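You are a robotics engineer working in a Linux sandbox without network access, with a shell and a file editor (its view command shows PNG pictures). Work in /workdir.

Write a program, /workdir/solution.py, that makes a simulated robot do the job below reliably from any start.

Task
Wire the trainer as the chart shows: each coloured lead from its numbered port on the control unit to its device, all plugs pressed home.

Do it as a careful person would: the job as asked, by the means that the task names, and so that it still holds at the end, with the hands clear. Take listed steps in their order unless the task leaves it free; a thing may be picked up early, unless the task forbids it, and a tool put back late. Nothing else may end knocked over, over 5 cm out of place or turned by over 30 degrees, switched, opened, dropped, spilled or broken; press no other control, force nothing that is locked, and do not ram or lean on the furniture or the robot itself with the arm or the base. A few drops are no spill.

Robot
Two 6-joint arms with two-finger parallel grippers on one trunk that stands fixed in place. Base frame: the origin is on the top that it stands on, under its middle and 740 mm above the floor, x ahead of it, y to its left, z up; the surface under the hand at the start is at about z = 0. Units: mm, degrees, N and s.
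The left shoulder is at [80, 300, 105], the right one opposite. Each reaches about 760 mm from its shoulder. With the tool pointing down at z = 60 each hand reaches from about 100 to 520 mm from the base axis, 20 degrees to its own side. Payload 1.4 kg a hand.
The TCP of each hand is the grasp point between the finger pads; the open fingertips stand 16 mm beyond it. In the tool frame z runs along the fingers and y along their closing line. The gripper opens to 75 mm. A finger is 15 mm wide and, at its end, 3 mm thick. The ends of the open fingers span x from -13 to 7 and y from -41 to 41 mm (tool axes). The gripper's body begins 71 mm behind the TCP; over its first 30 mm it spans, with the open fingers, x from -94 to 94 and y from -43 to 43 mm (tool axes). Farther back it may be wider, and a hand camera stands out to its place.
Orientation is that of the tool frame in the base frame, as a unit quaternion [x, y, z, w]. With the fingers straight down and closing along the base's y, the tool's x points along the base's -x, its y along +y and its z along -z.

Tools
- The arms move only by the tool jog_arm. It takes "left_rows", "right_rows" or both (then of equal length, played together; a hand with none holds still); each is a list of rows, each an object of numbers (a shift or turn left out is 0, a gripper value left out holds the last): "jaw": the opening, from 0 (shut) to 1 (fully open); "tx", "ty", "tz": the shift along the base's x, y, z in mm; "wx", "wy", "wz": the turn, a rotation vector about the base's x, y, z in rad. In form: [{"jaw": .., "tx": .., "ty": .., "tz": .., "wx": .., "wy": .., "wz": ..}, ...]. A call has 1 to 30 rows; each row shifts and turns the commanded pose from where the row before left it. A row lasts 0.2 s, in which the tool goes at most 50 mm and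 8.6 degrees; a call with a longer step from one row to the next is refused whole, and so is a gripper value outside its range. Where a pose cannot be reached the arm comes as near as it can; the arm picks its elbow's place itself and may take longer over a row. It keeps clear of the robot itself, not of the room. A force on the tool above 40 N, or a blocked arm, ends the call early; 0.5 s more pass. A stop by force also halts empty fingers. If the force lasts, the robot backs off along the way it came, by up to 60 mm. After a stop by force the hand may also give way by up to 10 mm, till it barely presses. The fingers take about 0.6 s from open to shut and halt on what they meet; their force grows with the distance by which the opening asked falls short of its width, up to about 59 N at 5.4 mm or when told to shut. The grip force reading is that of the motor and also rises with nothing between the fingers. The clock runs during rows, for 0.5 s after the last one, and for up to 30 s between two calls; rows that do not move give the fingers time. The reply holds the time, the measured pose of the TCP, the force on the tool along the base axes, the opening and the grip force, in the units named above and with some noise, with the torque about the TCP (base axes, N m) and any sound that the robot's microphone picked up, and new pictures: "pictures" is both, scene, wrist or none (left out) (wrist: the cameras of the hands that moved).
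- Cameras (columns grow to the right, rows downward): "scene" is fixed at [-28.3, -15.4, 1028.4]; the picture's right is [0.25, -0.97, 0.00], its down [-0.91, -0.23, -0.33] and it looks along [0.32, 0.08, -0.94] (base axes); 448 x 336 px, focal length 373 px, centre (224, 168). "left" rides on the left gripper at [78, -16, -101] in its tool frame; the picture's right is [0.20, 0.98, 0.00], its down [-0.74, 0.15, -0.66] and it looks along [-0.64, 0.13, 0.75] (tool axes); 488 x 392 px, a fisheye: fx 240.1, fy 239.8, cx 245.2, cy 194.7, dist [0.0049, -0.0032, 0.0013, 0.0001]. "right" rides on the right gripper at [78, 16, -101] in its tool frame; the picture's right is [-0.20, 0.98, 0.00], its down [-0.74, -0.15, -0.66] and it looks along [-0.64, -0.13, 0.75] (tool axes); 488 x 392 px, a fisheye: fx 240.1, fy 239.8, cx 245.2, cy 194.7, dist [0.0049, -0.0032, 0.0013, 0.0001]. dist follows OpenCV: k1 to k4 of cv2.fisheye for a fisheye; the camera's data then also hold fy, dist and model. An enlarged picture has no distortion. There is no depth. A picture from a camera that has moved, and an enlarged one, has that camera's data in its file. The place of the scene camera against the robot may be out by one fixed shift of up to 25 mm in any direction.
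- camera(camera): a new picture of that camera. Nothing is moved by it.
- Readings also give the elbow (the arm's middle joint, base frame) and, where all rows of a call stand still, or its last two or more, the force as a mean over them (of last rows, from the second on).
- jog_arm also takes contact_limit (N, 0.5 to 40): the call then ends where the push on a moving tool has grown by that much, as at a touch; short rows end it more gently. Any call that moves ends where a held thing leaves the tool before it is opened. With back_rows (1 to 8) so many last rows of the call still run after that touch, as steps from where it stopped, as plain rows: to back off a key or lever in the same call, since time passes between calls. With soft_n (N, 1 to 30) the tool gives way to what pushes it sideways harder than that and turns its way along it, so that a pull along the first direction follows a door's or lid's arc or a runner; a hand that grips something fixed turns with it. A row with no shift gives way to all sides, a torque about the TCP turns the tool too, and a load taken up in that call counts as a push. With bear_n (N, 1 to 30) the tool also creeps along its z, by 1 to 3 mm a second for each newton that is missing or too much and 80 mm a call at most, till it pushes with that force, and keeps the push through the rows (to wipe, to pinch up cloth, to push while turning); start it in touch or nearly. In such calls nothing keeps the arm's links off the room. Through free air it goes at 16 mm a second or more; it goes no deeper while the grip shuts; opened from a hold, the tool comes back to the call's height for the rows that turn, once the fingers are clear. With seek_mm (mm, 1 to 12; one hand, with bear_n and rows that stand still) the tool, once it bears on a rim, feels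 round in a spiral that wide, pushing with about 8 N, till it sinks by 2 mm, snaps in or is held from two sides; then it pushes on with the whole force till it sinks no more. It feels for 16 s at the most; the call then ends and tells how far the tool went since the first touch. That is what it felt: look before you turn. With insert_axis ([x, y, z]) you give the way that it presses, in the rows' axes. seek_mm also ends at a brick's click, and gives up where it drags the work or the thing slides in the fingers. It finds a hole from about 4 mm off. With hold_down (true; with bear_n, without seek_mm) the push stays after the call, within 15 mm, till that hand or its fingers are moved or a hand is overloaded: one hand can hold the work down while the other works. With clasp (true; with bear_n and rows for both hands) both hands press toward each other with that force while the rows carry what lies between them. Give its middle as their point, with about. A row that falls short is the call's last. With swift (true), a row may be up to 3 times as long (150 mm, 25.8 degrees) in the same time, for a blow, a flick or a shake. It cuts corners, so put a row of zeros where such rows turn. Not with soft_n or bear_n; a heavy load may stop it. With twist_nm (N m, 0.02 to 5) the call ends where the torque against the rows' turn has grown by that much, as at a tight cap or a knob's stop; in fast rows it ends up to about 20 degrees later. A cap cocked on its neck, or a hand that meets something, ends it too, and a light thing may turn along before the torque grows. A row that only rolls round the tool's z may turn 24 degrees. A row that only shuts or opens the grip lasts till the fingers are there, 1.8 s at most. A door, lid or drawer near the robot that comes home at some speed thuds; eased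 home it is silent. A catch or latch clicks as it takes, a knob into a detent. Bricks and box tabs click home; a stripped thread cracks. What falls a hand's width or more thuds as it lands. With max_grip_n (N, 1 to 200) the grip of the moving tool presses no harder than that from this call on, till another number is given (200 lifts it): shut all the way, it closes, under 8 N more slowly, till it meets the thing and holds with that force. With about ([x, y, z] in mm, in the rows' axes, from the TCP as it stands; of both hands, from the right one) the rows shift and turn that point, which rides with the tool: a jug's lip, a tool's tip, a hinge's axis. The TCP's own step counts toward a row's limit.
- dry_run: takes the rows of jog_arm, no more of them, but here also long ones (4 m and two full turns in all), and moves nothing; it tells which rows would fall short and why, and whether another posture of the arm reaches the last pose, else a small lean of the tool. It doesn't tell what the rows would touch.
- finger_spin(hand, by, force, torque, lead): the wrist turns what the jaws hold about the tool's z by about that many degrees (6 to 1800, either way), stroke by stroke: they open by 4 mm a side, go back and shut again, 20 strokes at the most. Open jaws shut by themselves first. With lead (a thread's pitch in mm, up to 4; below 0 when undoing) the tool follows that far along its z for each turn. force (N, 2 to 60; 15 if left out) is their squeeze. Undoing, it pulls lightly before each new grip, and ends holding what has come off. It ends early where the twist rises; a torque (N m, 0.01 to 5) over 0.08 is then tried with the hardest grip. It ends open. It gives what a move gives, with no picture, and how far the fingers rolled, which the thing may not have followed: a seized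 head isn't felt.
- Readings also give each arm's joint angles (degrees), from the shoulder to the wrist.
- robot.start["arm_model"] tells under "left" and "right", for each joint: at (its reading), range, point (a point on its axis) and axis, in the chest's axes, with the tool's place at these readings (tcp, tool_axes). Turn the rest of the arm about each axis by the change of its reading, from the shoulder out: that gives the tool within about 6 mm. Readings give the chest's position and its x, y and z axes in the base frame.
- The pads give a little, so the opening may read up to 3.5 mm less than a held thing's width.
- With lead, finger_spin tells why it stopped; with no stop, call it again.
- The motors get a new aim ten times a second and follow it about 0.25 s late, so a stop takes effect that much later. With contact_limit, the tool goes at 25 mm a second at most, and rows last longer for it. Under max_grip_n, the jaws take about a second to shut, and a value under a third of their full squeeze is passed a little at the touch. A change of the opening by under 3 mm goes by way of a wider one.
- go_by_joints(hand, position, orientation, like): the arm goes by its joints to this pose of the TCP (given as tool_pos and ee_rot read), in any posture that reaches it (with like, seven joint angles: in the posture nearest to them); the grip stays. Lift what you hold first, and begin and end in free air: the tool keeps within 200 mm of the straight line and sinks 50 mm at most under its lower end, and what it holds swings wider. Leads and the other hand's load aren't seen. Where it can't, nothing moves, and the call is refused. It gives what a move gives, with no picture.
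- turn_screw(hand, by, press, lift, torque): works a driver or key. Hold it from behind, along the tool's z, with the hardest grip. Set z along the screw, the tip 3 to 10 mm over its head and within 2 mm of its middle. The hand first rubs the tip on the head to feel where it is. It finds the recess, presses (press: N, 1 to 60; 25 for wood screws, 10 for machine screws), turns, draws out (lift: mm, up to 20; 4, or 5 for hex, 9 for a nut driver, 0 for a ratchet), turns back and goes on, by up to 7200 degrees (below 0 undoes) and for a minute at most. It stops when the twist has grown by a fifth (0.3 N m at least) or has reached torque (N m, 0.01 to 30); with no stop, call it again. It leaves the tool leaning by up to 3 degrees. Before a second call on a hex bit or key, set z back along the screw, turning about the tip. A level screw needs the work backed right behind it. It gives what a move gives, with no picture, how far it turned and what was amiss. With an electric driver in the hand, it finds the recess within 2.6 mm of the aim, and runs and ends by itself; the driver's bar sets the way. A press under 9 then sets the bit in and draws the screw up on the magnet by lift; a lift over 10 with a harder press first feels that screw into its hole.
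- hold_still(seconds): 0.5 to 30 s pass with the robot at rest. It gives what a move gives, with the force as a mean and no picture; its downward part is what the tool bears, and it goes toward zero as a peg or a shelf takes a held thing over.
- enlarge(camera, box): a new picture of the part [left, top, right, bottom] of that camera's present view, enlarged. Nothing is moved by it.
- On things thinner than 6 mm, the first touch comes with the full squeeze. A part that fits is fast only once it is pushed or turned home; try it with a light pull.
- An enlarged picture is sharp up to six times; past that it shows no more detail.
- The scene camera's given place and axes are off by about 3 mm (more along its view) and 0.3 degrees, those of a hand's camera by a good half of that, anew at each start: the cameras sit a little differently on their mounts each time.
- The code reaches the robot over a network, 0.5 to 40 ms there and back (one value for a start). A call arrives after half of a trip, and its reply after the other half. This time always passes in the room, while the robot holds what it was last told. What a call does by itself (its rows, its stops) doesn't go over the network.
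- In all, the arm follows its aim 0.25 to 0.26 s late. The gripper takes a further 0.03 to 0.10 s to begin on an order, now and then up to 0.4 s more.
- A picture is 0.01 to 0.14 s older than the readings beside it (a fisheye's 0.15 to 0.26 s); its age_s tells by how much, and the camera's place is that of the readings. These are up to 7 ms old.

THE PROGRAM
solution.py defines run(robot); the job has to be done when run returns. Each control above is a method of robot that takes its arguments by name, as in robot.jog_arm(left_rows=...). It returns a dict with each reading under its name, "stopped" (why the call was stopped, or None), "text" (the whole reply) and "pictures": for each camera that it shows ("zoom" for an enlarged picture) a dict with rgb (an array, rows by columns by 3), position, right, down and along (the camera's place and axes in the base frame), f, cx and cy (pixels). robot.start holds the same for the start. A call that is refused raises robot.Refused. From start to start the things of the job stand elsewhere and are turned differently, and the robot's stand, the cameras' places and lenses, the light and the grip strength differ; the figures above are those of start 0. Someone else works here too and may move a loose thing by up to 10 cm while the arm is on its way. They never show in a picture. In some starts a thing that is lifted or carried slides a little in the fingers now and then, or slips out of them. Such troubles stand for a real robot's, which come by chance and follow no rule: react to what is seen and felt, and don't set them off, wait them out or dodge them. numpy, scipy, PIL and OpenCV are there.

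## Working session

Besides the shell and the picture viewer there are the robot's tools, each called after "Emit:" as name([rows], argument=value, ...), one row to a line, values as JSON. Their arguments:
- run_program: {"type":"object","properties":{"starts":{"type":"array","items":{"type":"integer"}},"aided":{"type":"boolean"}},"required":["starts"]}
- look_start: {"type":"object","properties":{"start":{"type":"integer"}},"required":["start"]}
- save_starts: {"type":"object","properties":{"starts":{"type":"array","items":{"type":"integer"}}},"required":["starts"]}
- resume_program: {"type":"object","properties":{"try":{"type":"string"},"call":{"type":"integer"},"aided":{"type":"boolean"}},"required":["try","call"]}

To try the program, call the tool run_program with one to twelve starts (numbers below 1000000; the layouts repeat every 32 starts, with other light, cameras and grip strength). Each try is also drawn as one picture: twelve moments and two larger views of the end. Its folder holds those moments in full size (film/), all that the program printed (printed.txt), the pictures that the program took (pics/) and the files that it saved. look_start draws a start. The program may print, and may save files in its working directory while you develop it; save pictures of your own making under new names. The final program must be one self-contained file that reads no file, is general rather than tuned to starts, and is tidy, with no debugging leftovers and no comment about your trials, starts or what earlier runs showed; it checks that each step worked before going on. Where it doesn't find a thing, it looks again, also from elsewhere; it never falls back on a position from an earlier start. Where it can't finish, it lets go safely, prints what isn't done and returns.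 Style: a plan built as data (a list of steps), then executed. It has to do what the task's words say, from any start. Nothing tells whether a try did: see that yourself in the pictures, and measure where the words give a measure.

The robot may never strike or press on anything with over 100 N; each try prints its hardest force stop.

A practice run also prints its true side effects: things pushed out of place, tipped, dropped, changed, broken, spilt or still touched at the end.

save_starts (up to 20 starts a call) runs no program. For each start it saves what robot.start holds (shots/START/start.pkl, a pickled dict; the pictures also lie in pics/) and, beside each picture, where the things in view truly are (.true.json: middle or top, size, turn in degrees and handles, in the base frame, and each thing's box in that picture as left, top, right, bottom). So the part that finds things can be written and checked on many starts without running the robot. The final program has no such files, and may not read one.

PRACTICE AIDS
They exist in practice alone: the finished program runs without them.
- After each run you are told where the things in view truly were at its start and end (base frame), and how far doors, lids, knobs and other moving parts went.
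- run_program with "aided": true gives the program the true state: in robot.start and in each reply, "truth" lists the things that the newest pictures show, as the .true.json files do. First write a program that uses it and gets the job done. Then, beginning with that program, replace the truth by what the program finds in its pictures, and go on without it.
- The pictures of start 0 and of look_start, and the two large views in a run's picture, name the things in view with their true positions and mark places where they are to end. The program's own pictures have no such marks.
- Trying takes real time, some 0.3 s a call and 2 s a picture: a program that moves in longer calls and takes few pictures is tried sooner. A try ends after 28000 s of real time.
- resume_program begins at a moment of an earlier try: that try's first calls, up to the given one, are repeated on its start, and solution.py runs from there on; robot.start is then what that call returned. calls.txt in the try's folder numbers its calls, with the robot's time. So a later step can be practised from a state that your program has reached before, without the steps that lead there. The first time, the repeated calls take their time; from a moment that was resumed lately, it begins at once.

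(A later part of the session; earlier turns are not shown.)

```bash
cd /workdir && cat src/a_base.py src/b_face.py src/c_arm.py
```

```text
"""Wires the trainer as its chart shows.

The program surveys the leads, plans a list of steps that lay plugs down elsewhere, plug them in or press
them home, and carries these out. After each step it surveys again, and plans anew if the step has failed
or the leads lie otherwise than foreseen.

The hands' readings are degrees and millimetres off, so each hand measures its true pose with its own
camera against the trainer's front face. Unless said otherwise, poses are 4 x 4 matrices in the trainer
frame: origin on the table under the middle of the four ports, x into the face, y to the left, z up.
"""
import collections
import functools
import itertools

import cv2
import numpy as np
from scipy.spatial.transform import Rotation
from scipy.special import expit

# The chart's rows (lead, port, device), and where the sockets are on the trainer's face.
CHART = [("red", "1", "MOTOR"), ("yellow", "2", "BEAM"), ("blue", "3", "VALVE"), ("green", "4", "COLOUR")]
SOCKET_Y = {"BEAM": 280.0, "COLOUR": 175.0, "1": 69.0, "2": 23.0, "3": -23.0, "4": -69.0,
            "MOTOR": -175.0, "VALVE": -280.0}
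SOCKET_Z = 34.0
HOLE_R, RING_INNER_R, RING_OUTER_R = 3.25, 5.9, 10.4


# ---------------------------------------------------------------- geometry

def frame(rotation=np.eye(3), origin=(0, 0, 0)):
    result = np.eye(4)
    result[:3, :3], result[:3, 3] = rotation, origin
    return result


def turn(vector):
    return cv2.Rodrigues(np.asarray(vector, float))[0]


def turn_vector(rotation):
    return Rotation.from_matrix(rotation).as_rotvec()


def placed(x=0.0, y=0.0, z=0.0, yaw=0.0, pitch=0.0, roll=0.0):
    return frame(Rotation.from_euler("ZYX", [yaw, pitch, roll], degrees=True).as_matrix(), (x, y, z))


def inverse(pose):
    return frame(pose[:3, :3].T, -pose[:3, :3].T @ pose[:3, 3])


def carry(pose, points):
    return np.asarray(points, float) @ pose[:3, :3].T + pose[:3, 3]


def shifted(pose, step):
    """The pose moved by step[:3] and turned about its own origin by step[3:]."""
    step = np.r_[step, np.zeros(6 - len(step))]
    return frame(turn(step[3:]) @ pose[:3, :3], pose[:3, 3] + step[:3])


def step_between(a, b):
    return np.r_[b[:3, 3] - a[:3, 3], turn_vector(b[:3, :3] @ a[:3, :3].T)]


def yaw_of(pose):
    return np.degrees(np.arctan2(pose[1, 0], pose[0, 0]))


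def wrapped(degrees):
    return (degrees + 180) % 360 - 180


def unit(vectors):
    return vectors / (np.linalg.norm(vectors, axis=-1, keepdims=True) + 1e-12)


# ---------------------------------------------------------------- pictures

class Picture:
    """One picture with its lens. Points are given in the camera's frame."""

    def __init__(self, data, balance=None):
        rgb = np.asarray(data["rgb"], np.float32)
        if balance is None:
            lit = rgb[(rgb.min(2) > 50) & (rgb.max(2) < 245)]
            balance = 1 / np.median(lit / lit.mean(1, keepdims=True), axis=0) if len(lit) else np.ones(3, np.float32)
        self.balance, self.rgb = balance, rgb * balance
        self.grey = cv2.GaussianBlur(0.7 * self.rgb.mean(2) + 0.3 * self.rgb.min(2), (0, 0), 0.6)
        self.size = np.array(self.rgb.shape[1::-1])
        self.focal = np.array([data["f"], data.get("fy", data["f"])])
        self.centre = np.array([data["cx"], data["cy"]])
        self.dist = data["dist"] if data.get("model") == "fisheye" else None
        axes = Rotation.from_matrix(np.array([data["right"], data["down"], data["along"]]).T)
        self.reading = frame(axes.as_matrix(), data["position"])

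    def project(self, points):
        if self.dist is None:
            scale = 1 / np.maximum(points[..., 2], 1.0)
        else:
            radius = np.hypot(points[..., 0], points[..., 1]) + 1e-9
            angle = np.arctan2(radius, points[..., 2])
            scale = angle * np.polyval(np.r_[self.dist[::-1], 1.0], angle ** 2) / radius
        return points[..., :2] * scale[..., None] * self.focal + self.centre

    def shows(self, pixels, margin=2):
        inside = ((pixels > margin) & (pixels < self.size - margin)).all(-1)
        if self.dist is not None:
            inside &= np.linalg.norm((pixels - self.centre) / self.focal, axis=-1) < 1.03
        return inside

    @staticmethod
    def sample(image, pixels, interpolation=cv2.INTER_LINEAR):
        grid = np.clip(pixels - 0.5, -9, 4000).astype(np.float32)
        return cv2.remap(image, grid[..., 0], grid[..., 1], interpolation, borderMode=cv2.BORDER_REPLICATE)


def find_edges(picture, image, points, normals, tangents, reach, least):
    """Looks up to `reach` mm across model edges for the steepest rise of a grey image along the normals,
    or for the steepest change of a coloured one.

    Returns the pixels found, the edges' normals in the picture, pixels per mm and which were found.
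    """
    pixels = picture.project(points)
    along = picture.project(points + 0.05 * tangents) - pixels
    across = unit(np.c_[-along[:, 1], along[:, 0]])
    scale = ((picture.project(points + 0.05 * normals) - pixels) * across).sum(1) / 0.05
    across *= np.sign(scale)[:, None]
    scale = np.abs(scale) + 1e-6
    spacing = np.maximum(reach * scale, 1.5) / 10
    line = pixels[:, None] + across[:, None] * (spacing[:, None] * np.arange(-12, 13))[..., None]
    profile = picture.sample(image, line, cv2.INTER_CUBIC)
    if profile.ndim == 3:
        profile = (profile * unit(profile[:, -4:].mean(1) - profile[:, :4].mean(1))[:, None]).sum(2)
    rise = (profile[:, 2:] - profile[:, :-2]) / (2 * spacing[:, None])
    rows, peak = np.arange(len(points)), rise[:, 1:-1].argmax(1) + 1
    before, top, after = rise[rows, peak - 1], rise[rows, peak], rise[rows, peak + 1]
    found = (top > least) & (top >= before) & (top >= after) & picture.shows(line).all(1)
    offset = peak - 11 + np.clip((before - after) / (2 * (before - 2 * top + after) - 1e-9), -1, 1)
    return pixels + across * (offset * spacing)[:, None], across, scale, found


def robust_fit(misfit, covariance, start=None, worth=1.0, rounds=4):
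    """Gauss-Newton with a prior round zero. Misfits are in units of their noise, and outliers fade.

    Returns the best step, the misfits that are left, and the step's covariance.
    """
    root = np.linalg.cholesky(covariance)
    x = np.zeros(len(root)) if start is None else np.linalg.solve(root, start)
    for _ in range(rounds):
        now = misfit(root @ x)
        slope = np.stack([(misfit(root @ (x + d)) - now) / 1e-3 for d in np.eye(len(x)) * 1e-3], 1)
        weighted = worth * slope.T / (1 + (now / 2) ** 2) ** 2
        normal = weighted @ slope + np.eye(len(x))
        x = x - np.linalg.solve(normal, weighted @ now + x)
    return root @ x, misfit(root @ x), root @ np.linalg.inv(normal) @ root.T


# ---------------------------------------------------------------- the trainer's face

def face_labels():
    """Each label as middle y, middle z, half width and half height."""
    labels = {"unit": (0.0, SOCKET_Z + 47.9, 45.0, 7.0)}
    for name, y in SOCKET_Y.items():
        labels[name] = (y, SOCKET_Z + 22.9, 8.5, 8.5) if name.isdigit() else (y, SOCKET_Z + 25.9, 36.0, 7.0)
    return labels


def face_edges():
    """Points on the outlines of holes, rings and labels, with normals that point to the brighter side.

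    BEAM has only the white COLOUR device beside it, so its ring has more points and its sides count too.
    """
    sides = list(itertools.product((-1, 1), range(13, 62, 3)))
    points = [(2, SOCKET_Y["BEAM"] + 39.55 * side, z) for side, z in sides]
    normals, wide = [(0, side, 0) for side, _ in sides], [True] * len(sides)
    for name, y in SOCKET_Y.items():
        circles = [(HOLE_R, 1, 12)]
        if name != "COLOUR":
            circles += [(RING_INNER_R, 1, 14), (RING_OUTER_R, -1, 24)]
        for radius, side, count in circles:
            for angle in np.arange(0, count, 0.5 if name == "BEAM" else 1) * 2 * np.pi / count:
                way = np.array([0, np.cos(angle), np.sin(angle)])
                points.append((0, y, SOCKET_Z) + radius * way)
                normals.append(side * way)
                wide.append(radius != RING_INNER_R)
    for name, (y, z, width, height) in face_labels().items():
        if name == "COLOUR":
            continue
        for side in (-1, 1):
            across = np.linspace(-1, 1, 6 if name.isdigit() else 14) * (width - 1.5)
            upward = np.linspace(-1, 1, 6) * (height - 1.5)
            points += [(0, y + d, z + side * height) for d in across] + [(0, y + side * width, z + d) for d in upward]
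            normals += [(0, 0, -side)] * len(across) + [(0, -side, 0)] * len(upward)
            wide += [True] * (len(across) + len(upward))
    return np.array(points, float), np.array(normals, float), np.array(wide)


def face_contrast(rgb, valid):
    """Fine brightness contrast and coarse yellow-blue contrast of a flattened picture."""
    def blurred(image, width):
        return cv2.GaussianBlur(image * valid, (0, 0), width) / (cv2.GaussianBlur(valid, (0, 0), width) + 1e-3)
    level = np.log(rgb + 25)
    fine = blurred(level.mean(2), 0.7) - blurred(level.mean(2), 3)
    fine /= np.sqrt(blurred(fine ** 2, 5)) + 0.06
    tint = level[..., 0] - level[..., 2]
    return np.dstack([fine, np.clip(tint - np.median(tint), -0.8, 0.8) * 0.4]).astype(np.float32) * valid[..., None]


def face_grid(margin_y=0, margin_z=0):
    """Points 2 mm apart on the plane of the face."""
    y, z = np.meshgrid(np.arange(324 + margin_y, -325 - margin_y, -2.0), np.arange(94 + margin_z, 11 - margin_z, -2.0))
    return np.stack([0 * y, y, z], -1)


def face_pattern():
    """How the face looks from the front, and which points of face_grid belong to it."""
    _, y, z = np.moveaxis(face_grid(), -1, 0)
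    rgb, solid = np.full(y.shape + (3,), 130, np.float32), np.zeros(y.shape, np.float32)
    paints = {"BEAM": (170, 130, 15), "COLOUR": (165, 165, 165), "MOTOR": (35, 35, 35), "VALVE": (25, 65, 120)}
    devices = [(SOCKET_Y[name], 39, 71, paint) for name, paint in paints.items()]
    for middle, width, top, paint in [(0, 99, 92, (85, 88, 92))] + devices:
        box = (abs(y - middle) < width) & (z < top)
        rgb[box], solid[box] = paint, 1
    for middle, level, width, height in face_labels().values():
        rgb[(abs(y - middle) < width) & (abs(z - level) < height)] = 170
        rgb[(abs(y - middle) < 0.65 * width - 2) & (abs(z - level) < 0.65 * height)] = 105
    for middle in SOCKET_Y.values():
        radius = np.hypot(y - middle, z - SOCKET_Z)
        rgb[(radius > RING_INNER_R) & (radius < RING_OUTER_R)] = 150
        rgb[radius < HOLE_R] = 40
    return face_contrast(rgb, solid), solid


FACE_POINTS, FACE_NORMALS, FACE_WIDE = face_edges()
FACE_PATTERN, FACE_SOLID = face_pattern()


def match_face(picture, hidden, guesses, margin_y, margin_z):
    """Slides the face's pattern over the picture from each guess; gives the camera poses, best first."""
    grid, rated = face_grid(margin_y, margin_z), []
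    smooth = cv2.GaussianBlur(picture.rgb, (0, 0), 0.7)
    for guess in guesses:
        pixels = picture.project(carry(inverse(guess), grid))
        valid = picture.shows(pixels) * (1 - picture.sample(hidden, pixels))
        seen = face_contrast(picture.sample(smooth, pixels), valid.astype(np.float32))
        score = cv2.matchTemplate(seen, FACE_PATTERN, cv2.TM_CCORR)
        energy = cv2.matchTemplate((seen ** 2).sum(2), FACE_SOLID, cv2.TM_CCORR)
        score /= np.sqrt(np.abs(energy) + 100)
        row, column = np.unravel_index(score.argmax(), score.shape)
        rated.append((score.max(), shifted(guess, [0, 2 * column - margin_y, 2 * row - margin_z])))
    return [camera for _, camera in sorted(rated, key=lambda entry: -entry[0])]


def fit_face(pictures, hidden, expected, covariance, camera, reaches):
    """Fits the camera's pose, from `camera` on, to the face's edges in pictures taken from one place.

    Returns the pose, its covariance, how many edge points agree with it, and their share of those in view.
    """
    for reach in reaches:
        chosen = FACE_WIDE | (reach < 1.6)
        points, normals = FACE_POINTS[chosen], FACE_NORMALS[chosen]
        local = carry(inverse(camera), points)
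        ways = normals @ camera[:3, :3], np.cross(normals, [1, 0, 0]) @ camera[:3, :3]
        unseen = pictures[0].sample(hidden, pictures[0].project(local)[None])[0] < 0.01
        matches, in_view = [], 0
        for picture in sorted(pictures, key=lambda p: -p.focal[0]):
            pixels, across, scale, found = find_edges(picture, picture.grey, local, *ways, reach, 1.5)
            shown = unseen & picture.shows(picture.project(local), 6) & (scale > 0.25)
            unseen, in_view, use = unseen & ~shown, in_view + shown.sum(), shown & found
            noise = np.hypot(0.3, 0.35 * max(reach - 0.6, 0) * scale)
            matches.append((picture, points[use], pixels[use], across[use] / noise[use, None]))

        def misfit(step):
            back = inverse(shifted(expected, step))
            return np.concatenate([((picture.project(carry(back, model)) - pixels) * across).sum(1)
                                   for picture, model, pixels, across in matches])
        step, rest, left = robust_fit(misfit, covariance, step_between(expected, camera), 0.3, 3)
        camera = shifted(expected, step)
    agreeing = int((abs(rest) < 2).sum())
    return camera, left, agreeing, agreeing / max(1, in_view)


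# ---------------------------------------------------------------- the arms

JOINTS = [0, 1, 3, 4, 5, 6]
DEAD_BAND = np.radians([0.45, 1.15, 1.0, 0.8, 0.8, 0.7])
PLAY = np.radians([0.18, 0.1, 0.1, 0.09, 0.1, 0.06])
STIFFNESS = 1000 * np.array([80, 80, 80, 10, 10, 10.0])
LIMIT_MARGIN = np.radians(1.5)
FULL_OPENING = 75.0
FOOT_X, FOOT_YS, TRUNK_X, FOOT_TOP, FOOT_RADIUS = 23.0, (275.0, 325.0), -57.0, 95.0, 109.0
NEAR_FOOT, NEAR_FOOT_STRIDE = 30.0, 13.0
ROW_KEYS = ("tx", "ty", "tz", "wx", "wy", "wz")


def tool_pose(x, y, z, yaw, tilt):
    """Fingers down, closing across the heading `yaw`, and swung ahead by `tilt`."""
    return placed(x, y, z, yaw, 180 - tilt)


class Arm:
    """Kinematics and motion of one arm. Poses are in the base frame, as the motors read them."""

    def __init__(self, robot, side):
        self.robot, self.side, self.sign = robot, side, 1 if side == "left" else -1
        model, chest = robot.start["arm_model"][side], np.array(robot.start["chest position"])
        self.zero = np.radians(model["at"])[JOINTS]
        self.limits = np.radians(model["range"])[JOINTS]
        self.pivots = np.array(model["point"])[JOINTS] + chest
        self.axes = unit(np.array(model["axis"])[JOINTS])
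        self.home = frame(Rotation.from_matrix(np.array(model["tool_axes"]).T).as_matrix(), model["tcp"] + chest)
        self.mount = inverse(self.home) @ Picture(robot.start["pictures"][side]).reading
        self.joints, self.sounds, self.astray, self.foot_radius = self.zero, set(), False, FOOT_RADIUS
        self.note(robot.start)
        self.aim = self.motors
        self.lead = np.array([-DEAD_BAND, DEAD_BAND])

    def forward(self, joints):
        """The tool's pose and its Jacobian."""
        link, pivots, axes = np.eye(4), [], []
        for pivot, axis, angle in zip(self.pivots, self.axes, joints - self.zero):
            pivots.append(carry(link, pivot))
            axes.append(link[:3, :3] @ axis)
            rotation = turn(axis * angle)
            link = link @ frame(rotation, pivot - rotation @ pivot)
        pose = link @ self.home
        return pose, np.r_[np.cross(axes, pose[:3, 3] - pivots).T, np.transpose(axes)]

    def solve(self, pose, joints=None, margin=0.0):
        """Joint angles that come as near to a pose as their limits allow, and by how many mm they miss it."""
        low, high = (self.limits + (margin, -margin)).T
        joints = np.clip(self.zero if joints is None else joints, low, high)
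        weights = np.array([1, 1, 1, 100, 100, 100.0])
        for _ in range(40):
            reached, slope = self.forward(joints)
            miss, slope = step_between(reached, pose) * weights, slope * weights[:, None]
            slope[:, np.where(slope.T @ miss < 0, joints <= low, joints >= high)] = 0
            change = np.linalg.solve(slope.T @ slope + 20 * np.eye(6), slope.T @ miss)
            if abs(change).max() < 3e-6:
                break
            joints = np.clip(joints + change * min(1, 0.4 / abs(change).max()), low, high)
        return joints, np.linalg.norm(miss)

    def note(self, reply):
        pose = frame(Rotation.from_quat(reply[self.side + "_ee_rot"]).as_matrix(), reply[self.side + "_tool_pos"])
        self.motors = self.solve(pose, np.radians(reply[self.side + "_joint angles"])[JOINTS])[0]
        self.joints = np.clip(self.joints, self.motors - PLAY, self.motors + PLAY)
        self.opening = reply[self.side + "_grip_width"]
        self.sounds |= {sound for sound in ("snap", "pop") if sound in str(reply.get("heard"))}
        self.reply = reply

    def off_foot(self, pose, margin=0):
        """The shift that keeps the back of the hand's camera off the arms' feet and the trunk."""
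        _, y, z = back = carry(pose, (114, -21 * self.sign, -94))
        cores = (FOOT_X, np.sign(y) * np.clip(abs(y), *FOOT_YS)), (TRUNK_X, 0)
        away = min((back - (*core, min(z, FOOT_TOP)) for core in cores), key=np.linalg.norm)
        return unit(away) * max(self.foot_radius + margin - np.linalg.norm(away), 0)

    def play(self, rows):
        """Plays rows. After one that falls short the aim is only roughly known, which `astray` tells.

        If the robot's own body was in the way, the hand keeps farther from it from then on.
        """
        for first in range(0, len(rows), 30):
            self.note(self.robot.jog_arm(**{self.side + "_rows": rows[first:first + 30]}))
            short = "out of reach" in self.reply["text"]
            if short and "robot's body" in self.reply["text"]:
                self.foot_radius = min(self.foot_radius + 6, FOOT_RADIUS + 12)
            if self.reply["stopped"] or short:
                self.aim, self.astray = self.motors, short
                return False
        return True

    def glide(self, aims, stride=25.0, rest=2):
        """Moves the aim through the poses of these joint angles, `stride` mm a row, as straight as the arm can.

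        It goes slowly near the robot's own body, since the wrist trails in fast moves and swings the camera back.
        """
        def divided(poses, length):
            for start, end in itertools.pairwise(poses):
                step = step_between(start, end)
                most = min(length, NEAR_FOOT_STRIDE) if self.off_foot(end, NEAR_FOOT).any() else length
                count = int(max(np.linalg.norm(step[:3]), 240 * np.linalg.norm(step[3:])) / most) + 1
                yield from (shifted(start, step * part / count) for part in range(1, count + 1))
        goals = [self.forward(aim)[0] for aim in [self.aim, *aims]]
        way = goals[:1]
        for pose in divided(goals, stride):
            self.aim = self.solve(shifted(pose, self.off_foot(pose)), self.aim, LIMIT_MARGIN)[0]
            way.append(self.forward(self.aim)[0])
        steps = [step_between(a, b) for a, b in itertools.pairwise([way[0], *divided(way, 35.5)])]
        return self.play([dict(zip(ROW_KEYS, step.tolist())) for step in steps] + [{"tx": 0.0}] * rest)

    def swing(self, joints):
        """Goes to these joint angles through free air, by the robot's own way where the straight one fails."""
        if self.glide([joints], 35.0) and not self.astray and abs(self.aim - joints).max() < 0.1:
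            return
        pose = self.forward(joints)[0]
        try:
            self.note(self.robot.go_by_joints(hand=self.side, position=pose[:3, 3].tolist(),
                                              orientation=Rotation.from_matrix(pose[:3, :3]).as_quat().tolist(),
                                              like=np.degrees(np.insert(joints, 2, 0)).tolist()))
        except self.robot.Refused as refusal:
            print(f"The {self.side} arm stays where it is: {refusal}")
        else:
            self.aim, self.astray = self.motors if self.reply["stopped"] else joints, False

    def led(self, joints, since):
        """The aim that brings the joints from `since` to these angles against their friction."""
        share = np.clip((joints - since) / np.radians(0.4) + 0.5, 0, 1)
        return joints + self.lead[0] + share * (self.lead[1] - self.lead[0])

    def steer(self, joints, stride=25.0):
        """One move to these joint angles. Learns from it by how much the aim has to lead each joint."""
        before = self.joints
        if not self.glide([self.led(joints, before)], stride):
            return False
        lag = np.clip(self.aim - self.joints, -2.5 * DEAD_BAND, 2.5 * DEAD_BAND)
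        for way, sign in enumerate((-1, 1)):
            self.lead[way] += 0.35 * (lag - self.lead[way]) * (sign * (self.joints - before) > np.radians(0.7))
        return True
```

```bash
cd /workdir && cat src/d_plug.py src/e_hand.py
```

```text
# ---------------------------------------------------------------- plugs

HUES = {"red": 2.0, "yellow": 47.0, "green": 135.0, "blue": 218.0}
BODY_HALF, BODY_LENGTH, BODY_ROUND = 7.5, 30.0, 3.0
PIN_LENGTH, BOOT_LENGTH = 10.0, 11.0
# How a plug may rest, as its height, pitch and roll: flat, on an edge, on a cable, or nose down on its pin.
ATTITUDES = [(BODY_HALF, 0, 0), (9.5, 0, 45), (12.5, 0, 0), (10.5, 15, 0), (14, 32, 0), (15, 32, 45), (19, 46, 22)]


def body_points():
    """The surface of a plug's body. A plug's frame lies in the body's middle, with x along the pin."""
    ways = np.unique(unit(np.array(list(itertools.product((0, 0.5, 1), repeat=3))[1:])).round(6), axis=0)
    corner = np.array([BODY_LENGTH / 2, BODY_HALF, BODY_HALF]) + BODY_ROUND * (ways - 1)
    return np.vstack([corner * signs for signs in itertools.product((-1, 1), repeat=3)])


def round_points(*rings):
    """The surface of a round part of a plug, from pairs of x and radius."""
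    angles = np.arange(24) * np.pi / 12
    return np.vstack([np.c_[np.full(24, x), radius * np.cos(angles), radius * np.sin(angles)] for x, radius in rings])


BODY = body_points()
BOOT = round_points((-BODY_LENGTH / 2, 4.3), (-BODY_LENGTH / 2 - BOOT_LENGTH, 2.9))


def likeness(picture, colour):
    """How much of a lead's colour each pixel has, whatever its shade: from 0 to 1."""
    hue, _, value = cv2.split(cv2.cvtColor(picture.rgb, cv2.COLOR_RGB2HSV))
    chroma = value - picture.rgb.min(2)
    off = abs(wrapped(hue - HUES[colour]))
    share = np.clip((chroma / (value + 25) - 0.08) / 0.27, 0, 1) * np.clip((30 - off) / 12, 0, 1)
    return cv2.GaussianBlur(share, (0, 0), 0.6)


def cover(shape, points):
    """A mask of the points' convex hull."""
    mask = np.zeros(shape, np.float32)
    cv2.fillConvexPoly(mask, cv2.convexHull(np.clip(16 * points, -2e5, 2e5).astype(np.int32)), 1, shift=4)
    return mask


def outline(pose, surface, spacing=1.0):
    """Points of a convex part's outline as a camera sees it in `pose`, with inward normals and tangents."""
    seen = carry(pose, surface)
    order = cv2.convexHull((1000 * seen[:, :2] / seen[:, 2:]).astype(np.float32), returnPoints=False)[:, 0]
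    corners = surface[np.r_[order, order[0]]]
    sight = unit(corners - inverse(pose)[:3, 3])
    run = np.r_[0, np.cumsum(np.linalg.norm(np.cross(np.diff(corners, axis=0), sight[1:]), axis=1) + 1e-6)]
    stops = np.arange(0, run[-1], spacing)
    side = np.searchsorted(run, stops, "right") - 1
    tangents = np.diff(corners, axis=0)[side]
    points = corners[side] + tangents * ((stops - run[side]) / np.diff(run)[side])[:, None]
    normals = unit(np.cross(tangents, sight[side]))
    normals *= np.sign(((surface.mean(0) - points) * normals).sum(1))[:, None]
    return points, normals, np.cross(sight[side], normals)


def lying_plugs(picture, camera, colour, around, span, attitude=ATTITUDES[0]):
    """The plugs of one colour that lie on the table, each as its rating (about 1 if clearly seen) and pose."""
    x, y = np.meshgrid(*[middle + np.arange(-half, half) for middle, half in zip(around, span)])
    pixels = picture.project(carry(inverse(camera), np.stack([x, y, 0 * x + BODY_HALF], -1)))
    valid = (picture.shows(pixels) * (x < 4)).astype(np.float32)
    tint = picture.sample(likeness(picture, colour), pixels) * valid
    value = picture.sample(picture.rgb.max(2), pixels)
    dark = np.clip(2.2 - 3.2 * value / np.median(value[valid > 0]), 0, 1) * valid * (1 - tint)
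    left, found, window = tint.copy(), [], (80, 80)
    for _ in range(5):
        _, thickest, _, (column, row) = cv2.minMaxLoc(cv2.GaussianBlur(left, (0, 0), 5)[50:-50, 50:-50])
        if thickest < 0.5:
            break
        near = np.s_[row:row + 100, column:column + 100]
        middle = np.array([x[0, column + 50], y[row + 50, 0]])
        sight = np.r_[middle, BODY_HALF] - camera[:3, 3]

        def shadow(pose, surface):
            rays = carry(pose, surface) - camera[:3, 3]
            return cover(window, camera[:2, 3] + rays[:, :2] * (BODY_HALF - camera[2, 3]) / rays[:, 2:] - middle + 40)
        rated = []
        for yaw in range(-180, 180, 10):
            pose = placed(*camera[:3, 3] + sight * (attitude[0] - camera[2, 3]) / sight[2], yaw, *attitude[1:])
            body, boot = shadow(pose, BODY), shadow(pose, BOOT)
            if sight @ pose[:3, 0] < 0:
                boot *= 1 - body
            body *= 1 - boot
            rim = cv2.dilate(body, np.ones((7, 7))) - body
            score = cv2.matchTemplate(left[near], body / body.sum() - 0.7 * rim / rim.sum(), cv2.TM_CCORR)
            score += 0.3 * cv2.matchTemplate(dark[near], boot / (boot.sum() + 8), cv2.TM_CCORR)
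            _, best, _, at = cv2.minMaxLoc(score)
            rated.append((best, at, shifted(pose, np.subtract(at, 10)), body))
        best, at, pose, body = max(rated, key=lambda entry: entry[0])
        left[near][at[1]:at[1] + 80, at[0]:at[0] + 80] *= 1 - cv2.dilate(body, np.ones((5, 5)))
        left[row + 46:row + 55, column + 46:column + 55] = 0
        found.append((best, pose))
    return found


def tail_shows(picture, colour, pose):
    """How clearly a black boot and then the cable show behind a plug that has this pose before the camera."""
    def pixels(xs, ys, z):
        return picture.project(carry(pose, np.stack(np.meshgrid(xs, ys, [z]), -1)[:, :, 0]))
    value = picture.rgb.max(2)
    boot = picture.sample(value, pixels(np.arange(-24, -18), [-1, 0, 1], 1)) < 0.5 * np.median(value)
    cable = picture.sample(likeness(picture, colour), pixels(np.arange(-36, -28), np.arange(-6, 7), -1))
    return (boot.mean() + cable.max(0).mean()) / 2


def plug_edges(pose, held, roll):
    """The outlines of a plug's body and boot that a camera sees when the plug has this pose before it."""
    body, boot = outline(pose, carry(placed(roll=roll), BODY), 0.7), outline(pose, BOOT, 0.7)
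    eye = inverse(pose)[:3, 3]
    rays = body[0][:, None] + unit(eye - body[0])[:, None] * np.arange(1, 40)[:, None]
    behind = (rays[..., 0] < -BODY_LENGTH / 2) & (rays[..., 0] > -45)
    clear = ~(behind & (np.linalg.norm(rays[..., 1:], axis=2) < 4.6)).any(1)
    if held:
        clear &= (body[0][:, 0] < -11.5) | (abs(body[0][:, 1]) < 4.6)
    rays = boot[0][:, None] + unit(eye - boot[0])[:, None] * np.arange(1, 40)[:, None]
    bare = ~(abs(rays) < (BODY_LENGTH / 2, BODY_HALF, BODY_HALF)).all(2).any(1) & (boot[0][:, 0] > -25)
    return [np.vstack([a[clear], b[bare]]) for a, b in zip(body, boot)]


def fit_outlines(picture, image, edges, expected, spread, reaches, start=None):
    """Fits a thing's pose before the camera to its `edges`. `spread` is the doubt in the thing's own axes.

    Returns the pose and the share of its outlines that agree with it.
    """
    covariance = np.diag(np.r_[spread[:3], np.radians(spread[3:])] ** 2)
    step = np.zeros(6) if start is None else step_between(np.eye(4), inverse(expected) @ start)
    for reach in reaches:
        pose = expected @ shifted(np.eye(4), step)
        points, normals, tangents = edges(pose)
        pixels, across, scale, found = find_edges(picture, image, carry(pose, points), normals @ pose[:3, :3].T,
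                                                  tangents @ pose[:3, :3].T, reach, 0.8)
        across = across / np.hypot(0.4, (0.08 + 0.3 * (reach - 0.4)) * scale)[:, None]

        def misfit(trial):
            model = picture.project(carry(expected @ shifted(np.eye(4), trial), points[found]))
            return ((model - pixels[found]) * across[found]).sum(1)
        step, rest, _ = robust_fit(misfit, covariance, step, 0.3, 3)
    return expected @ shifted(np.eye(4), step), (abs(rest) < 2).sum() / len(points)


def fit_plug(picture, expected, spread, held=False, roll=0, reaches=(2.5, 1.8, 1.2, 0.8, 0.5, 0.4)):
    image = cv2.GaussianBlur(picture.rgb - 0.6 * picture.rgb.mean(2, keepdims=True), (0, 0), 1.0)
    return fit_outlines(picture, image, lambda pose: plug_edges(pose, held, roll), expected, spread, reaches)


# ---------------------------------------------------------------- the hands

FINGER_SECTIONS = [((7, -11), 5, 19), ((10, -28), 9, -14), ((10, -48), 28, -54), ((10, -48), 28, -75)]
FINGER_END = np.array([(5.5, 0.1, 16), (-5.3, 0.1, 16), (5.5, 3, 16), (-5.3, 2.5, 16),
                       (5.5, 0.1, 0), (-19.8, 0.1, 0), (5.5, 5.9, 0), (-19.8, 4.5, 0)])


class Hand(Arm):
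    """An arm that keeps track of where its tool truly is in the trainer frame.

    A Kalman filter holds the trainer's pose in the base frame, each joint's offset and its sag under load.
    """

    def __init__(self, robot, side):
        super().__init__(robot, side)
        self.lens = Picture(robot.start["pictures"][side])
        self.trainer = self.errors = self.doubt = None
        self.seen_at, self.pictures = self.joints, []

    def offsets(self, joints, errors):
        pose, slope = self.forward(joints)
        weight = carry(pose, [-40, 0, -130]) - pose[:3, 3]
        load = (slope[2] + np.cross(slope[3:].T, weight)[:, 2]) / [400, 400, 300, 100, 100, 100]
        return errors[6:12] + errors[12:] * load

    def tool(self, joints=None, errors=None):
        joints, errors = self.joints if joints is None else joints, self.errors if errors is None else errors
        return inverse(shifted(self.trainer, errors[:6])) @ self.forward(joints + self.offsets(joints, errors))[0]

    def joints_for(self, tool):
        """The joint readings at which the tool truly has this pose, and by how many mm they miss it."""
        joints, miss = self.solve(shifted(self.trainer, self.errors[:6]) @ tool, self.joints)
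        return joints - self.offsets(joints - self.offsets(joints, self.errors), self.errors), miss

    def obstacles(self):
        """The corners of convex things that stand before the camera, in the tool's frame."""
        fingers = [[(x, side * (self.opening / 2 + y), z) for xs, thick, z in FINGER_SECTIONS[k:k + 2]
                    for x in xs for y in (-1.2, thick)] for side in (-1, 1) for k in range(3)]
        return fingers + [list(itertools.product((8, -90), (-48, 48), (-60, -130)))]

    def hidden(self):
        """A mask of what these obstacles hide."""
        mask = np.zeros(self.lens.grey.shape, np.float32)
        for corners in map(np.array, self.obstacles()):
            pixels = self.lens.project(carry(inverse(self.mount), (corners[:, None] + corners).reshape(-1, 3) / 2))
            cv2.fillConvexPoly(mask, cv2.convexHull(pixels.astype(np.int32)), 1)
        return mask

    def enlarge(self, middle, half, balance):
        left, top = np.clip(np.round(middle - half), 0, self.lens.size - 2 * half).astype(int).tolist()
        reply = self.robot.enlarge(camera=self.side, box=[left, top, left + 2 * half, top + 2 * half])
        return Picture(reply["pictures"]["zoom"], balance)

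    def shoot(self):
        self.note(self.robot.jog_arm(**{self.side + "_rows": [{"tx": 0.0}]}, pictures="wrist"))
        return Picture(self.reply["pictures"][self.side])

    def centre_camera(self):
        """Corrects the camera's place on the gripper by where it sees the fingertips against the table."""
        def edges(pose):
            fingers = [outline(pose, (FINGER_END + (0, self.opening / 2, 0)) * (1, side, 1), 0.5) for side in (-1, 1)]
            points, normals, tangents = map(np.vstack, zip(*fingers))
            return [part[points[:, 2] > 5] for part in (points, normals, tangents)]
        whole = self.shoot()
        picture = self.enlarge(whole.project(carry(inverse(self.mount), (0, 0, 12))), 42, whole.balance)
        dark = -cv2.GaussianBlur(np.minimum(picture.rgb.max(2), 120), (0, 0), 1.0)
        fits = [fit_outlines(picture, dark, edges, inverse(self.mount), [2, 2, 2, 0.3, 0.3, 0.3],
                             (5, 4, 2.5, 1.5, 1, 0.7), inverse(self.mount) @ placed(y=y)) for y in (-3, 0, 3)]
        seen, share = max(fits, key=lambda fit: fit[1])
        if share > 0.7:
            self.mount = inverse(seen)
        return share > 0.7

    def find_trainer(self):
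        """Searches the whole view for the trainer, and starts the filter anew if it is there."""
        whole = self.shoot()
        hidden = self.hidden()
        guesses = [placed(0, 0, SOCKET_Z, roll=roll) @ inverse(placed(x, 0, SOCKET_Z, yaw)) @ whole.reading
                   for x in range(380, 580, 20) for yaw in range(-12, 13, 4) for roll in (-4.5, -1.5, 1.5, 4.5)]
        loose = np.diag(np.r_[[20.0] * 3, np.radians([4] * 3)] ** 2)
        fits = [fit_face([whole], hidden, camera, loose, camera, (5, 4, 3, 2, 1.2, 0.7))
                for camera in match_face(whole, hidden, guesses, 200, 50)[:5]]
        camera, _, agreeing, share = max(fits, key=lambda fit: fit[2])
        if agreeing < 120 or share < 0.5:
            return False
        trainer = whole.reading @ inverse(camera)
        self.trainer, self.errors = placed(trainer[0, 3], trainer[1, 3], 0, yaw_of(trainer)), np.zeros(18)
        self.doubt = np.diag(np.r_[[20.0] * 3, np.radians([0.7, 0.7, 3] + [2] * 6 + [1.5] * 6)] ** 2)
        return self.look(start=camera)

    def look(self, start=None, focus=None):
        """Takes pictures and corrects the filter by them.

        They are enlarged round `focus`, a point of the tool's frame, and where most of the trainer's face shows.
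        """
        whole = self.shoot()
        hidden, expected = self.hidden(), self.tool() @ self.mount
        back = inverse(expected if start is None else start)
        pixels = whole.project(carry(back, FACE_POINTS))
        pixels = pixels[whole.shows(pixels) & (whole.sample(hidden, pixels[None])[0] == 0)]
        pixels = pixels[abs(pixels[:, 0] - whole.centre[0]) < 200]
        self.pictures = [whole]
        if focus is not None:
            self.pictures.append(self.enlarge(whole.project(carry(inverse(self.mount), focus)), 42, whole.balance))
        while len(self.pictures) < 3 and len(pixels) > 8:
            near = abs(pixels[:, None] - pixels).max(2) < 66
            group = near[near.sum(1).argmax()]
            self.pictures.append(self.enlarge((pixels[group].min(0) + pixels[group].max(0)) / 2, 70, whole.balance))
            pixels = pixels[~group]

        moved = np.minimum(abs(self.joints - self.seen_at), 0.3)
        self.doubt[6:12, 6:12] += np.diag(np.radians(0.08) ** 2 + np.radians(0.4) ** 2 * moved / 0.3)
        self.seen_at = self.joints
        slope = np.stack([step_between(expected, self.tool(errors=self.errors + d) @ self.mount) / 1e-4
                          for d in np.eye(len(self.errors)) * 1e-4], 1)
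        covariance = slope @ self.doubt @ slope.T
        fit = fit_face(self.pictures, hidden, expected, covariance, expected if start is None else start,
                       (4, 3, 2, 1.2, 0.7, 0.6))
        if fit[3] < 0.55:
            guesses = [shifted(expected, [x, 0, 0, roll, 0, yaw]) for x in (-10, 0, 10)
                       for roll in (-0.03, 0, 0.03) for yaw in (-0.03, 0, 0.03)]
            fit = max([fit] + [fit_face(self.pictures, hidden, expected, covariance, camera, (4, 3, 2, 1.2, 0.7, 0.6))
                               for camera in match_face(whole, hidden, guesses, 30, 24)[:2]], key=lambda f: f[2])
        camera, left, agreeing, share = fit
        if agreeing < 16 or share < 0.5:
            return False
        gain = self.doubt @ slope.T @ np.linalg.inv(covariance)
        for _ in range(2):
            self.errors = self.errors + gain @ step_between(self.tool() @ self.mount, camera)
        self.doubt -= gain @ (covariance - left) @ gain.T
        return True

    def go(self, *tools, stride=25.0):
        """Moves through these poses of the tool, ending within a few mm of the last."""
        aims = [self.joints_for(tool)[0] for tool in tools]
        if len(aims) > 1 and not self.glide(aims[:-1], stride, 0):
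            return False
        return self.steer(aims[-1], stride)

    def settle(self, tool, tolerance):
        """Adds to the aim what the joints still lack for this pose of the tool."""
        for _ in range(2):
            if np.linalg.norm(self.tool()[:3, 3] - tool[:3, 3]) > tolerance:
                self.glide([self.aim + self.joints_for(tool)[0] - self.joints], 6.0)
```

```bash
cd /workdir && cat src/f_work.py
```

```text
# ---------------------------------------------------------------- handling plugs

TIP = np.array([BODY_LENGTH / 2 + PIN_LENGTH, 0, 0])
HOME_DEPTH, SEATED_DEPTH, SNAP_DEPTH, HOLDING_DEPTH = 9.6, 8.8, 7.0, 4.0
WORK_OPENING, HOVER = 28.0, 36.0
FLAT_WIDTH, DIAGONAL_WIDTH = 15.5, 20.6
MOST_ALLOWANCE = np.array([6, 10, 16])  # How far off a socket the aim may lie to make up for the arm's sag.
CARRY_Z, CARRY_STRIDE, LOWEST_RELEASE, REACH_ACROSS = 150.0, 13.0, 20.0, 150.0
PLUG_BOX = list(itertools.product((-26, 15.5), (-8.5, 8.5), (-8.5, 8.5)))
JOINT_MARGINS = np.radians([(5, 5), (5, 5), (30, 5), (5, 5), (5, 5), (5, 5)])
TRAINER_BOXES = [(-8, 335, 10), (0, 100, 92), (0, 322, 71), (10, 322, 118), (100, 335, 400)]
GRIPPER_EDGES = np.array([(x, side * (WORK_OPENING / 2 + 3 + 0.3 * (16 - z)), z) for z in range(16, -72, -3)
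                          for x in (0.98 * z - 21, 6) for side in (-1, 0, 1)]
                         + list(itertools.product((-94, 100), (-43, 43), (-71, -101))))

# Zones round the place of a pinch, as bounds in x, y and z.
OVER_BODY, ON_BODY = ((-17, 6), (-6, 6), (9.5,)), ((-15, 10), (-5.5, 5.5), (BODY_HALF,))
BESIDE_BODY = ((-17, 6), (8, 18), (-5.5,)), ((-17, 6), (-18, -8), (-5.5,))
ROUND_CABLE = (-12, 3), (-13, 13), (-5.5,)

# Where along the lead the fingers pinch (0 is the plug's middle), and how the tool is tilted and turned for it.
Hold = collections.namedtuple("Hold", "along tilt yaw")
HOLDS = [Hold(along, tilt, yaw) for along in (0, -42) for tilt, yaw in ((35, 0), (0, 0), (35, 180), (0, 180))]
WORK_HOLD = HOLDS[0]


class Trouble(Exception):
    """A step has not worked. The message tells what was seen or felt."""


def grip(hold):
    """The tool's pose in the frame of the plug whose body or cable it holds."""
    ahead, height = (6, 9) if hold.along else (13, 13.5)
    return placed(hold.along, yaw=hold.yaw) @ tool_pose(-ahead * hold.tilt / WORK_HOLD.tilt, 0, height, 0, hold.tilt)


def in_socket(socket, depth=HOME_DEPTH):
    """The pose of a plug whose pin is this deep in a socket."""
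    return placed(depth - TIP[0], SOCKET_Y[socket], SOCKET_Z)


def raised(pose, height):
    return shifted(pose, [0, 0, height])


def upright(plug):
    """A lying plug's pose as the fingers take it: square to the table, and following its slope as far as they can."""
    pitch = np.clip(-np.degrees(np.arcsin(plug[2, 0])), -6, 30)
    return placed(*plug[:2, 3], max(plug[2, 3], BODY_HALF), yaw_of(plug), pitch)


def on_edge(plug):
    """Whether a plug is rolled so far that it does not lie on one of its flats."""
    return abs(plug[2, 1:3]).min() > np.sin(np.radians(12))


def behind(x, by=55):
    """Where a plug that lies at x, or is to end there, is raised or lowered."""
    return np.clip(x - by, -265, -130)


def apart(a, b):
    return np.linalg.norm(a[:2, 3] - b[:2, 3])


def room_for(tool):
    """How far the gripper stays from the trainer in this pose."""
    x, y, z = carry(tool, GRIPPER_EDGES).T
    return min(np.max([front - x, abs(y) - half, z - top], 0).min() for front, half, top in TRAINER_BOXES)


class Worker(Hand):
    """A hand that finds, takes, lays down and plugs in plugs. `held` is a held plug's pose in the tool's frame."""

    def __init__(self, robot, side, depths):
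        self.held = self.hold = None
        self.depths = depths
        super().__init__(robot, side)

    def obstacles(self):
        plugs = [inverse(self.tool()) @ in_socket(socket) for socket in self.depths]
        plugs += [] if self.held is None else [self.held]
        in_front = [plug for plug in plugs if (inverse(self.mount) @ plug)[2, 3] > 30]
        return super().obstacles() + [carry(plug, PLUG_BOX) for plug in in_front]

    def can_reach(self, tool):
        joints, miss = self.joints_for(tool)
        pose = self.forward(joints)[0]
        return (miss < 1 and (np.c_[joints - self.limits[:, 0], self.limits[:, 1] - joints] > JOINT_MARGINS).all()
                and (self.sign * carry(pose, [(0, 0, 0), (0, 0, -186)])[:, 1] > -REACH_ACROSS).all()
                and not self.off_foot(pose, 4).any())

    @functools.lru_cache(maxsize=None)
    def can_take(self, x, y, yaw, hold=WORK_HOLD):
        tool = placed(x, y, BODY_HALF, yaw) @ grip(hold)
        return room_for(tool) > 2 and self.can_reach(tool)

    @functools.lru_cache(maxsize=None)
    def can_plug_in(self, socket):
        return self.can_reach(in_socket(socket, HOME_DEPTH + 10) @ grip(WORK_HOLD))

    def view_from(self, viewpoint):
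        """Goes to a pose of the base frame that is given for the left hand and mirrored for the right."""
        x, y, z, yaw, tilt = viewpoint
        joints = self.solve(tool_pose(x, self.sign * y, z, self.sign * yaw, tilt))[0]
        if abs(self.opening - WORK_OPENING) > 4:
            self.set_jaws(WORK_OPENING)
        if abs(joints - self.aim).max() > 1e-3:
            self.swing(joints)

    def move(self, *tools, **options):
        if not self.go(*tools, **options):
            raise Trouble(f"the {self.side} arm was stopped: {self.reply['stopped'] or 'out of reach'}")

    def bring(self, *plugs, **options):
        """Moves the held plug through these poses."""
        self.move(*[plug @ inverse(self.held) for plug in plugs], **options)

    def set_jaws(self, opening):
        self.play([{"jaw": opening / FULL_OPENING}, {"tx": 0.0}])

    def camera(self):
        return self.tool() @ self.mount

    def close_up(self, pose, along=0):
        """An enlarged picture of the place of a plug, and of its cable as far as `along`."""
        point = carry(inverse(self.camera()) @ pose, (along / 2, 0, 0))
        half = int(np.clip((35 - along / 2) * self.lens.focal[0] / np.linalg.norm(point), 42, 100))
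        return self.enlarge(self.lens.project(point), half, self.pictures[0].balance)

    def make_out(self, picture, colour, guess):
        """The plug that lies near `guess` in an enlarged picture: its pose, and how well it is seen."""
        def nearest(attitude):
            found = lying_plugs(picture, camera, colour, guess[:2, 3], (80, 80), attitude)
            return sorted((pose for rating, pose in found if rating > 0.55), key=lambda pose: apart(pose, guess))[:1]
        camera = self.camera()
        flat = nearest(ATTITUDES[0])
        seen, share = fit_plug(picture, inverse(camera) @ flat[0], [3, 3, 1, 1, 1, 6]) if flat else (None, 0)
        if share < 0.85 or tail_shows(picture, colour, seen) < 0.7:
            starts = [placed(*pose[:3, 3], yaw_of(pose) + about, *attitude[1:])
                      for attitude in ATTITUDES for pose in nearest(attitude) for about in (0, 180)]
            if not starts:
                return guess, 0
            fits = [fit_plug(picture, inverse(camera) @ start, [4, 4, 3, 12, 10, 8]) for start in starts + [guess]]
            seen, share = max([(seen, share + 0.06)] * len(flat) + fits,
                              key=lambda fit: fit[1] + 0.25 * tail_shows(picture, colour, fit[0]))
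        return camera @ seen, share

    def depth_in(self, socket, colour):
        """How deep a plug of this colour is seen to sit in a socket: minus infinity if it is not there."""
        picture, back = self.close_up(in_socket(socket)), inverse(self.camera())
        fits = [fit_plug(picture, back @ in_socket(socket, depth) @ placed(roll=roll), [2, 0.7, 0.7, 8, 3, 3])
                for depth in (HOME_DEPTH, 6, 2) for roll in (0, -22, 22, 45)]
        seen, share = max(fits, key=lambda fit: fit[1])
        body = cover(picture.grey.shape, picture.project(carry(seen, BODY))) > 0
        if share > 0.45 and likeness(picture, colour)[body].mean() > 0.4:
            return carry(self.camera() @ seen, TIP)[0]
        return -np.inf

    def others_in(self, zone, picture, colour, pinch):
        """The share of a zone round the pose of a pinch in which leads of other colours show."""
        foreign = np.max([likeness(picture, other) for other in HUES if other != colour], 0) > 0.5
        corners = carry(inverse(self.camera()) @ pinch, list(itertools.product(*zone)))
        mask = cover(foreign.shape, picture.project(corners))
        return (mask * foreign).sum() / max(mask.sum(), 1)

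    def squared(self, held):
        """The pose nearest to `held` that the flat fingers allow: midway between them, and only pitched."""
        nominal = inverse(grip(self.hold))
        return shifted(nominal, step_between(nominal, held) * (1, 0, 1, 0, 1, 0))

    def see_held(self):
        """Measures how the plug sits in the fingers, and gives its pose."""
        if self.opening < 10:
            self.held = None
            raise Trouble("the plug is no longer in the fingers")
        self.look(focus=self.held[:3, 3])
        picture, expected = self.pictures[1], inverse(self.mount) @ self.squared(self.held)
        roll = 45 if self.opening > FLAT_WIDTH else 0
        seen, share = fit_plug(picture, expected, [1.5, 0.4, 1.5, 1, 3, 1], True, roll, (0.9, 0.7, 0.5, 0.4))
        if share < 0.75:
            fits = [fit_plug(picture, expected @ placed(x, 0, z), [2, 0.5, 3, 1, 6, 1], True, roll)
                    for x in (-6, 0, 6) for z in (-4, 0, 4)]
            seen, share = max([(seen, share + 0.1)] + fits, key=lambda fit: fit[1])
        if share < 0.55:
            raise Trouble("the plug cannot be made out in the fingers")
        self.held = self.mount @ seen
        return self.tool() @ self.held

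    def get_over(self, colour, plug, hold):
        """Hovers over a lying plug.

        Gives its pose as seen from there, whether another lead is in the fingers' way, and the direction away from
        one that lies beside it, which is zero if none does.
        """
        for _ in range(3):
            self.move(raised(upright(plug) @ grip(hold), HOVER), stride=35.0)
            self.look()
            picture = self.close_up(plug, hold.along)
            plug, share = self.make_out(picture, colour, plug)
            if share < 0.4:
                raise Trouble(f"the {colour} plug is not where it was seen")
            tool = upright(plug) @ grip(hold)
            if room_for(tool) < 0 or self.joints_for(tool)[1] > 1:
                break
            miss = step_between(self.tool(), tool)
            if np.linalg.norm(miss[:2]) < 11 and abs(miss[5]) < np.radians(10):
                pinch = upright(plug) @ placed(hold.along, yaw=hold.yaw)
                if hold.along:
                    return plug, self.others_in(ROUND_CABLE, picture, colour, pinch) > 0.04, np.zeros(3)
                over, left, right = (self.others_in(zone, picture, colour, pinch) for zone in (OVER_BODY, *BESIDE_BODY))
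                return plug, over > 0.04, pinch[:3, 1] * (max(left, right) > 0.1) * (1 if right > left else -1)
        raise Trouble(f"the hand does not get over the {colour} plug")

    def grasp(self, plug, hold, rolled, higher=0.0):
        """Closes the fingers on a plug or its cable. A plug that is `rolled` may be taken across its edges."""
        tool = raised(plug @ grip(hold), higher)
        self.move(raised(tool, 20), tool, stride=10.0)
        self.settle(tool, 2.5)
        self.set_jaws(0)
        self.hold = hold
        self.held = self.squared(inverse(self.tool()) @ plug)
        least, most = (1, 7) if hold.along else (12.5, DIAGONAL_WIDTH if rolled else FLAT_WIDTH)
        if not least < self.opening < most:
            width = self.opening
            self.let_go()
            raise Trouble(f"the fingers shut on {width:.1f} mm, which is not the lead alone")

    def lift(self):
        """Draws the held plug backward, out from under whatever lies on its front."""
        plug = self.tool() @ self.held
        away = shifted(plug, [min(0, -25 * plug[0, 0]), -25 * plug[1, 0], 30])
        self.bring(raised(plug, 6), away, stride=CARRY_STRIDE)
        if not self.hold.along:
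            self.see_held()

    def carry_to(self, target, covered):
        """Lifts the lead over the others and lowers it behind the target, so that it is drawn and not swept.

        A lead that another covers goes low and straight, so that it does not lift that one.
        """
        start = self.tool() @ self.held
        top = min(CARRY_Z, 35 + apart(start, target) / 4 if covered else 50 + apart(start, target))
        tops = [placed(behind(pose[0, 3], by), pose[1, 3], top, yaw_of(pose))
                for pose, by in ((start, 10), (target, 5 if covered else 55))]
        for a, b in itertools.pairwise([start, *tops, raised(tops[1], min(0, 70 - top)), target]):
            step = step_between(a, b)
            count = int(np.linalg.norm(step[:3]) / 110) + 1
            for part in range(1, count + 1):
                self.bring(shifted(a, step * part / count), stride=CARRY_STRIDE)
                if np.linalg.norm(step_between(self.tool(), self.tool(self.aim))[:3]) > 28:
                    raise Trouble("the lead is caught and holds the hand back")
                if self.opening < (0.7 if self.hold.along else 10):
                    self.held = None
                    raise Trouble("the lead has slipped out of the fingers")

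    def let_go(self):
        self.glide([self.joints], 12.0, 0)
        self.set_jaws(WORK_OPENING)
        self.held = None
        self.go(raised(self.tool() @ placed(z=-12), 8), raised(self.tool() @ placed(z=-30), 25), stride=14.0)

    def lay(self, spot, covered):
        self.carry_to(raised(spot @ placed(-15), 22), covered)
        self.look()
        tool = spot @ inverse(self.held)
        self.move(raised(tool, max(LOWEST_RELEASE - tool[2, 3], 0)), stride=10.0)
        self.let_go()

    def put_back(self, plug):
        """Lays the held plug where it was taken from, or else straight below, and lets go whatever happens."""
        now = self.tool() @ self.held
        clear = shifted(now, [min(0, -60 - now[0, 3]), 0, 0])
        height = max(now[2, 3], min(CARRY_Z, apart(now, plug)))
        way = [clear, raised(clear, height - now[2, 3]),
               raised(plug @ placed(-25), height - plug[2, 3]), raised(plug, 20)]
        self.go(*[pose @ inverse(self.held) for pose in way], stride=CARRY_STRIDE)
        tool = self.tool()
        self.go(raised(tool, min(LOWEST_RELEASE + 4 - tool[2, 3], 0)), stride=12.0)
        self.let_go()

    def leaning(self, joints, force):
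        """The aim at which the arm, held at these joint angles, pushes the plug ahead with this force."""
        pose, slope = self.forward(joints)
        plug = pose @ self.held
        push = force * plug[:3, 0]
        return joints + slope.T @ np.r_[push, np.cross(carry(plug, TIP) - pose[:3, 3], push)] / STIFFNESS

    def tip_at(self, socket):
        """Where the held plug's tip is from a socket's mouth, and how far it is off the socket's axis."""
        tip = carry(self.see_held(), TIP) - (0, SOCKET_Y[socket], SOCKET_Z)
        return tip, np.linalg.norm(tip[1:])

    def start_pin(self, socket, covered):
        """Carries the held plug to a socket and sets its pin into the mouth."""
        self.carry_to(in_socket(socket, -28), covered)
        self.see_held()
        allowance = np.zeros(3)
        for attempt in range(10):
            if room_for(in_socket(socket) @ inverse(self.held)) < 0.5:
                raise Trouble("the plug sits too far back in the fingers")
            self.bring(shifted(in_socket(socket, -14), allowance), stride=10.0)
            self.bring(shifted(in_socket(socket, -2), allowance), stride=6.0)
            tip, off = self.tip_at(socket)
            if off > 1.9:
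                allowance += (0.5 if attempt or off > 5 else 0.25) * ((-2, 0, 0) - tip)
                allowance = np.clip(allowance, -MOST_ALLOWANCE, MOST_ALLOWANCE)
                continue
            joints = self.joints_for(shifted(in_socket(socket, 3), allowance) @ inverse(self.held))[0]
            self.glide([self.led(joints, self.joints)], 3.0, 1)
            self.glide([self.leaning(self.aim, 4)], 6.0, 2)
            tip, off = self.tip_at(socket)
            if tip[0] > 1.0 and off < 1.3:
                return
        raise Trouble(f"the pin does not find socket {socket}")

    def press_home(self, socket):
        """Presses the held plug in, harder each time, and lets it go. Gives how deep it then sits."""
        self.sounds.discard("snap")
        for force in (22, 27, 32):
            plug = self.tool() @ self.held
            joints = self.joints_for(plug @ placed(HOME_DEPTH - carry(plug, TIP)[0]) @ inverse(self.held))[0]
            self.glide([self.leaning(joints, force)] * 4 + [joints], 35.0, 1)
            (depth, _, _), off = self.tip_at(socket)
            if depth < 1 or off > 2.5:
                break
            if depth > (SNAP_DEPTH if "snap" in self.sounds else SEATED_DEPTH):
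                self.let_go()
                return HOME_DEPTH
        if depth < HOLDING_DEPTH:
            raise Trouble(f"the plug does not go home in socket {socket}")
        self.let_go()
        return min(depth, SNAP_DEPTH)
```

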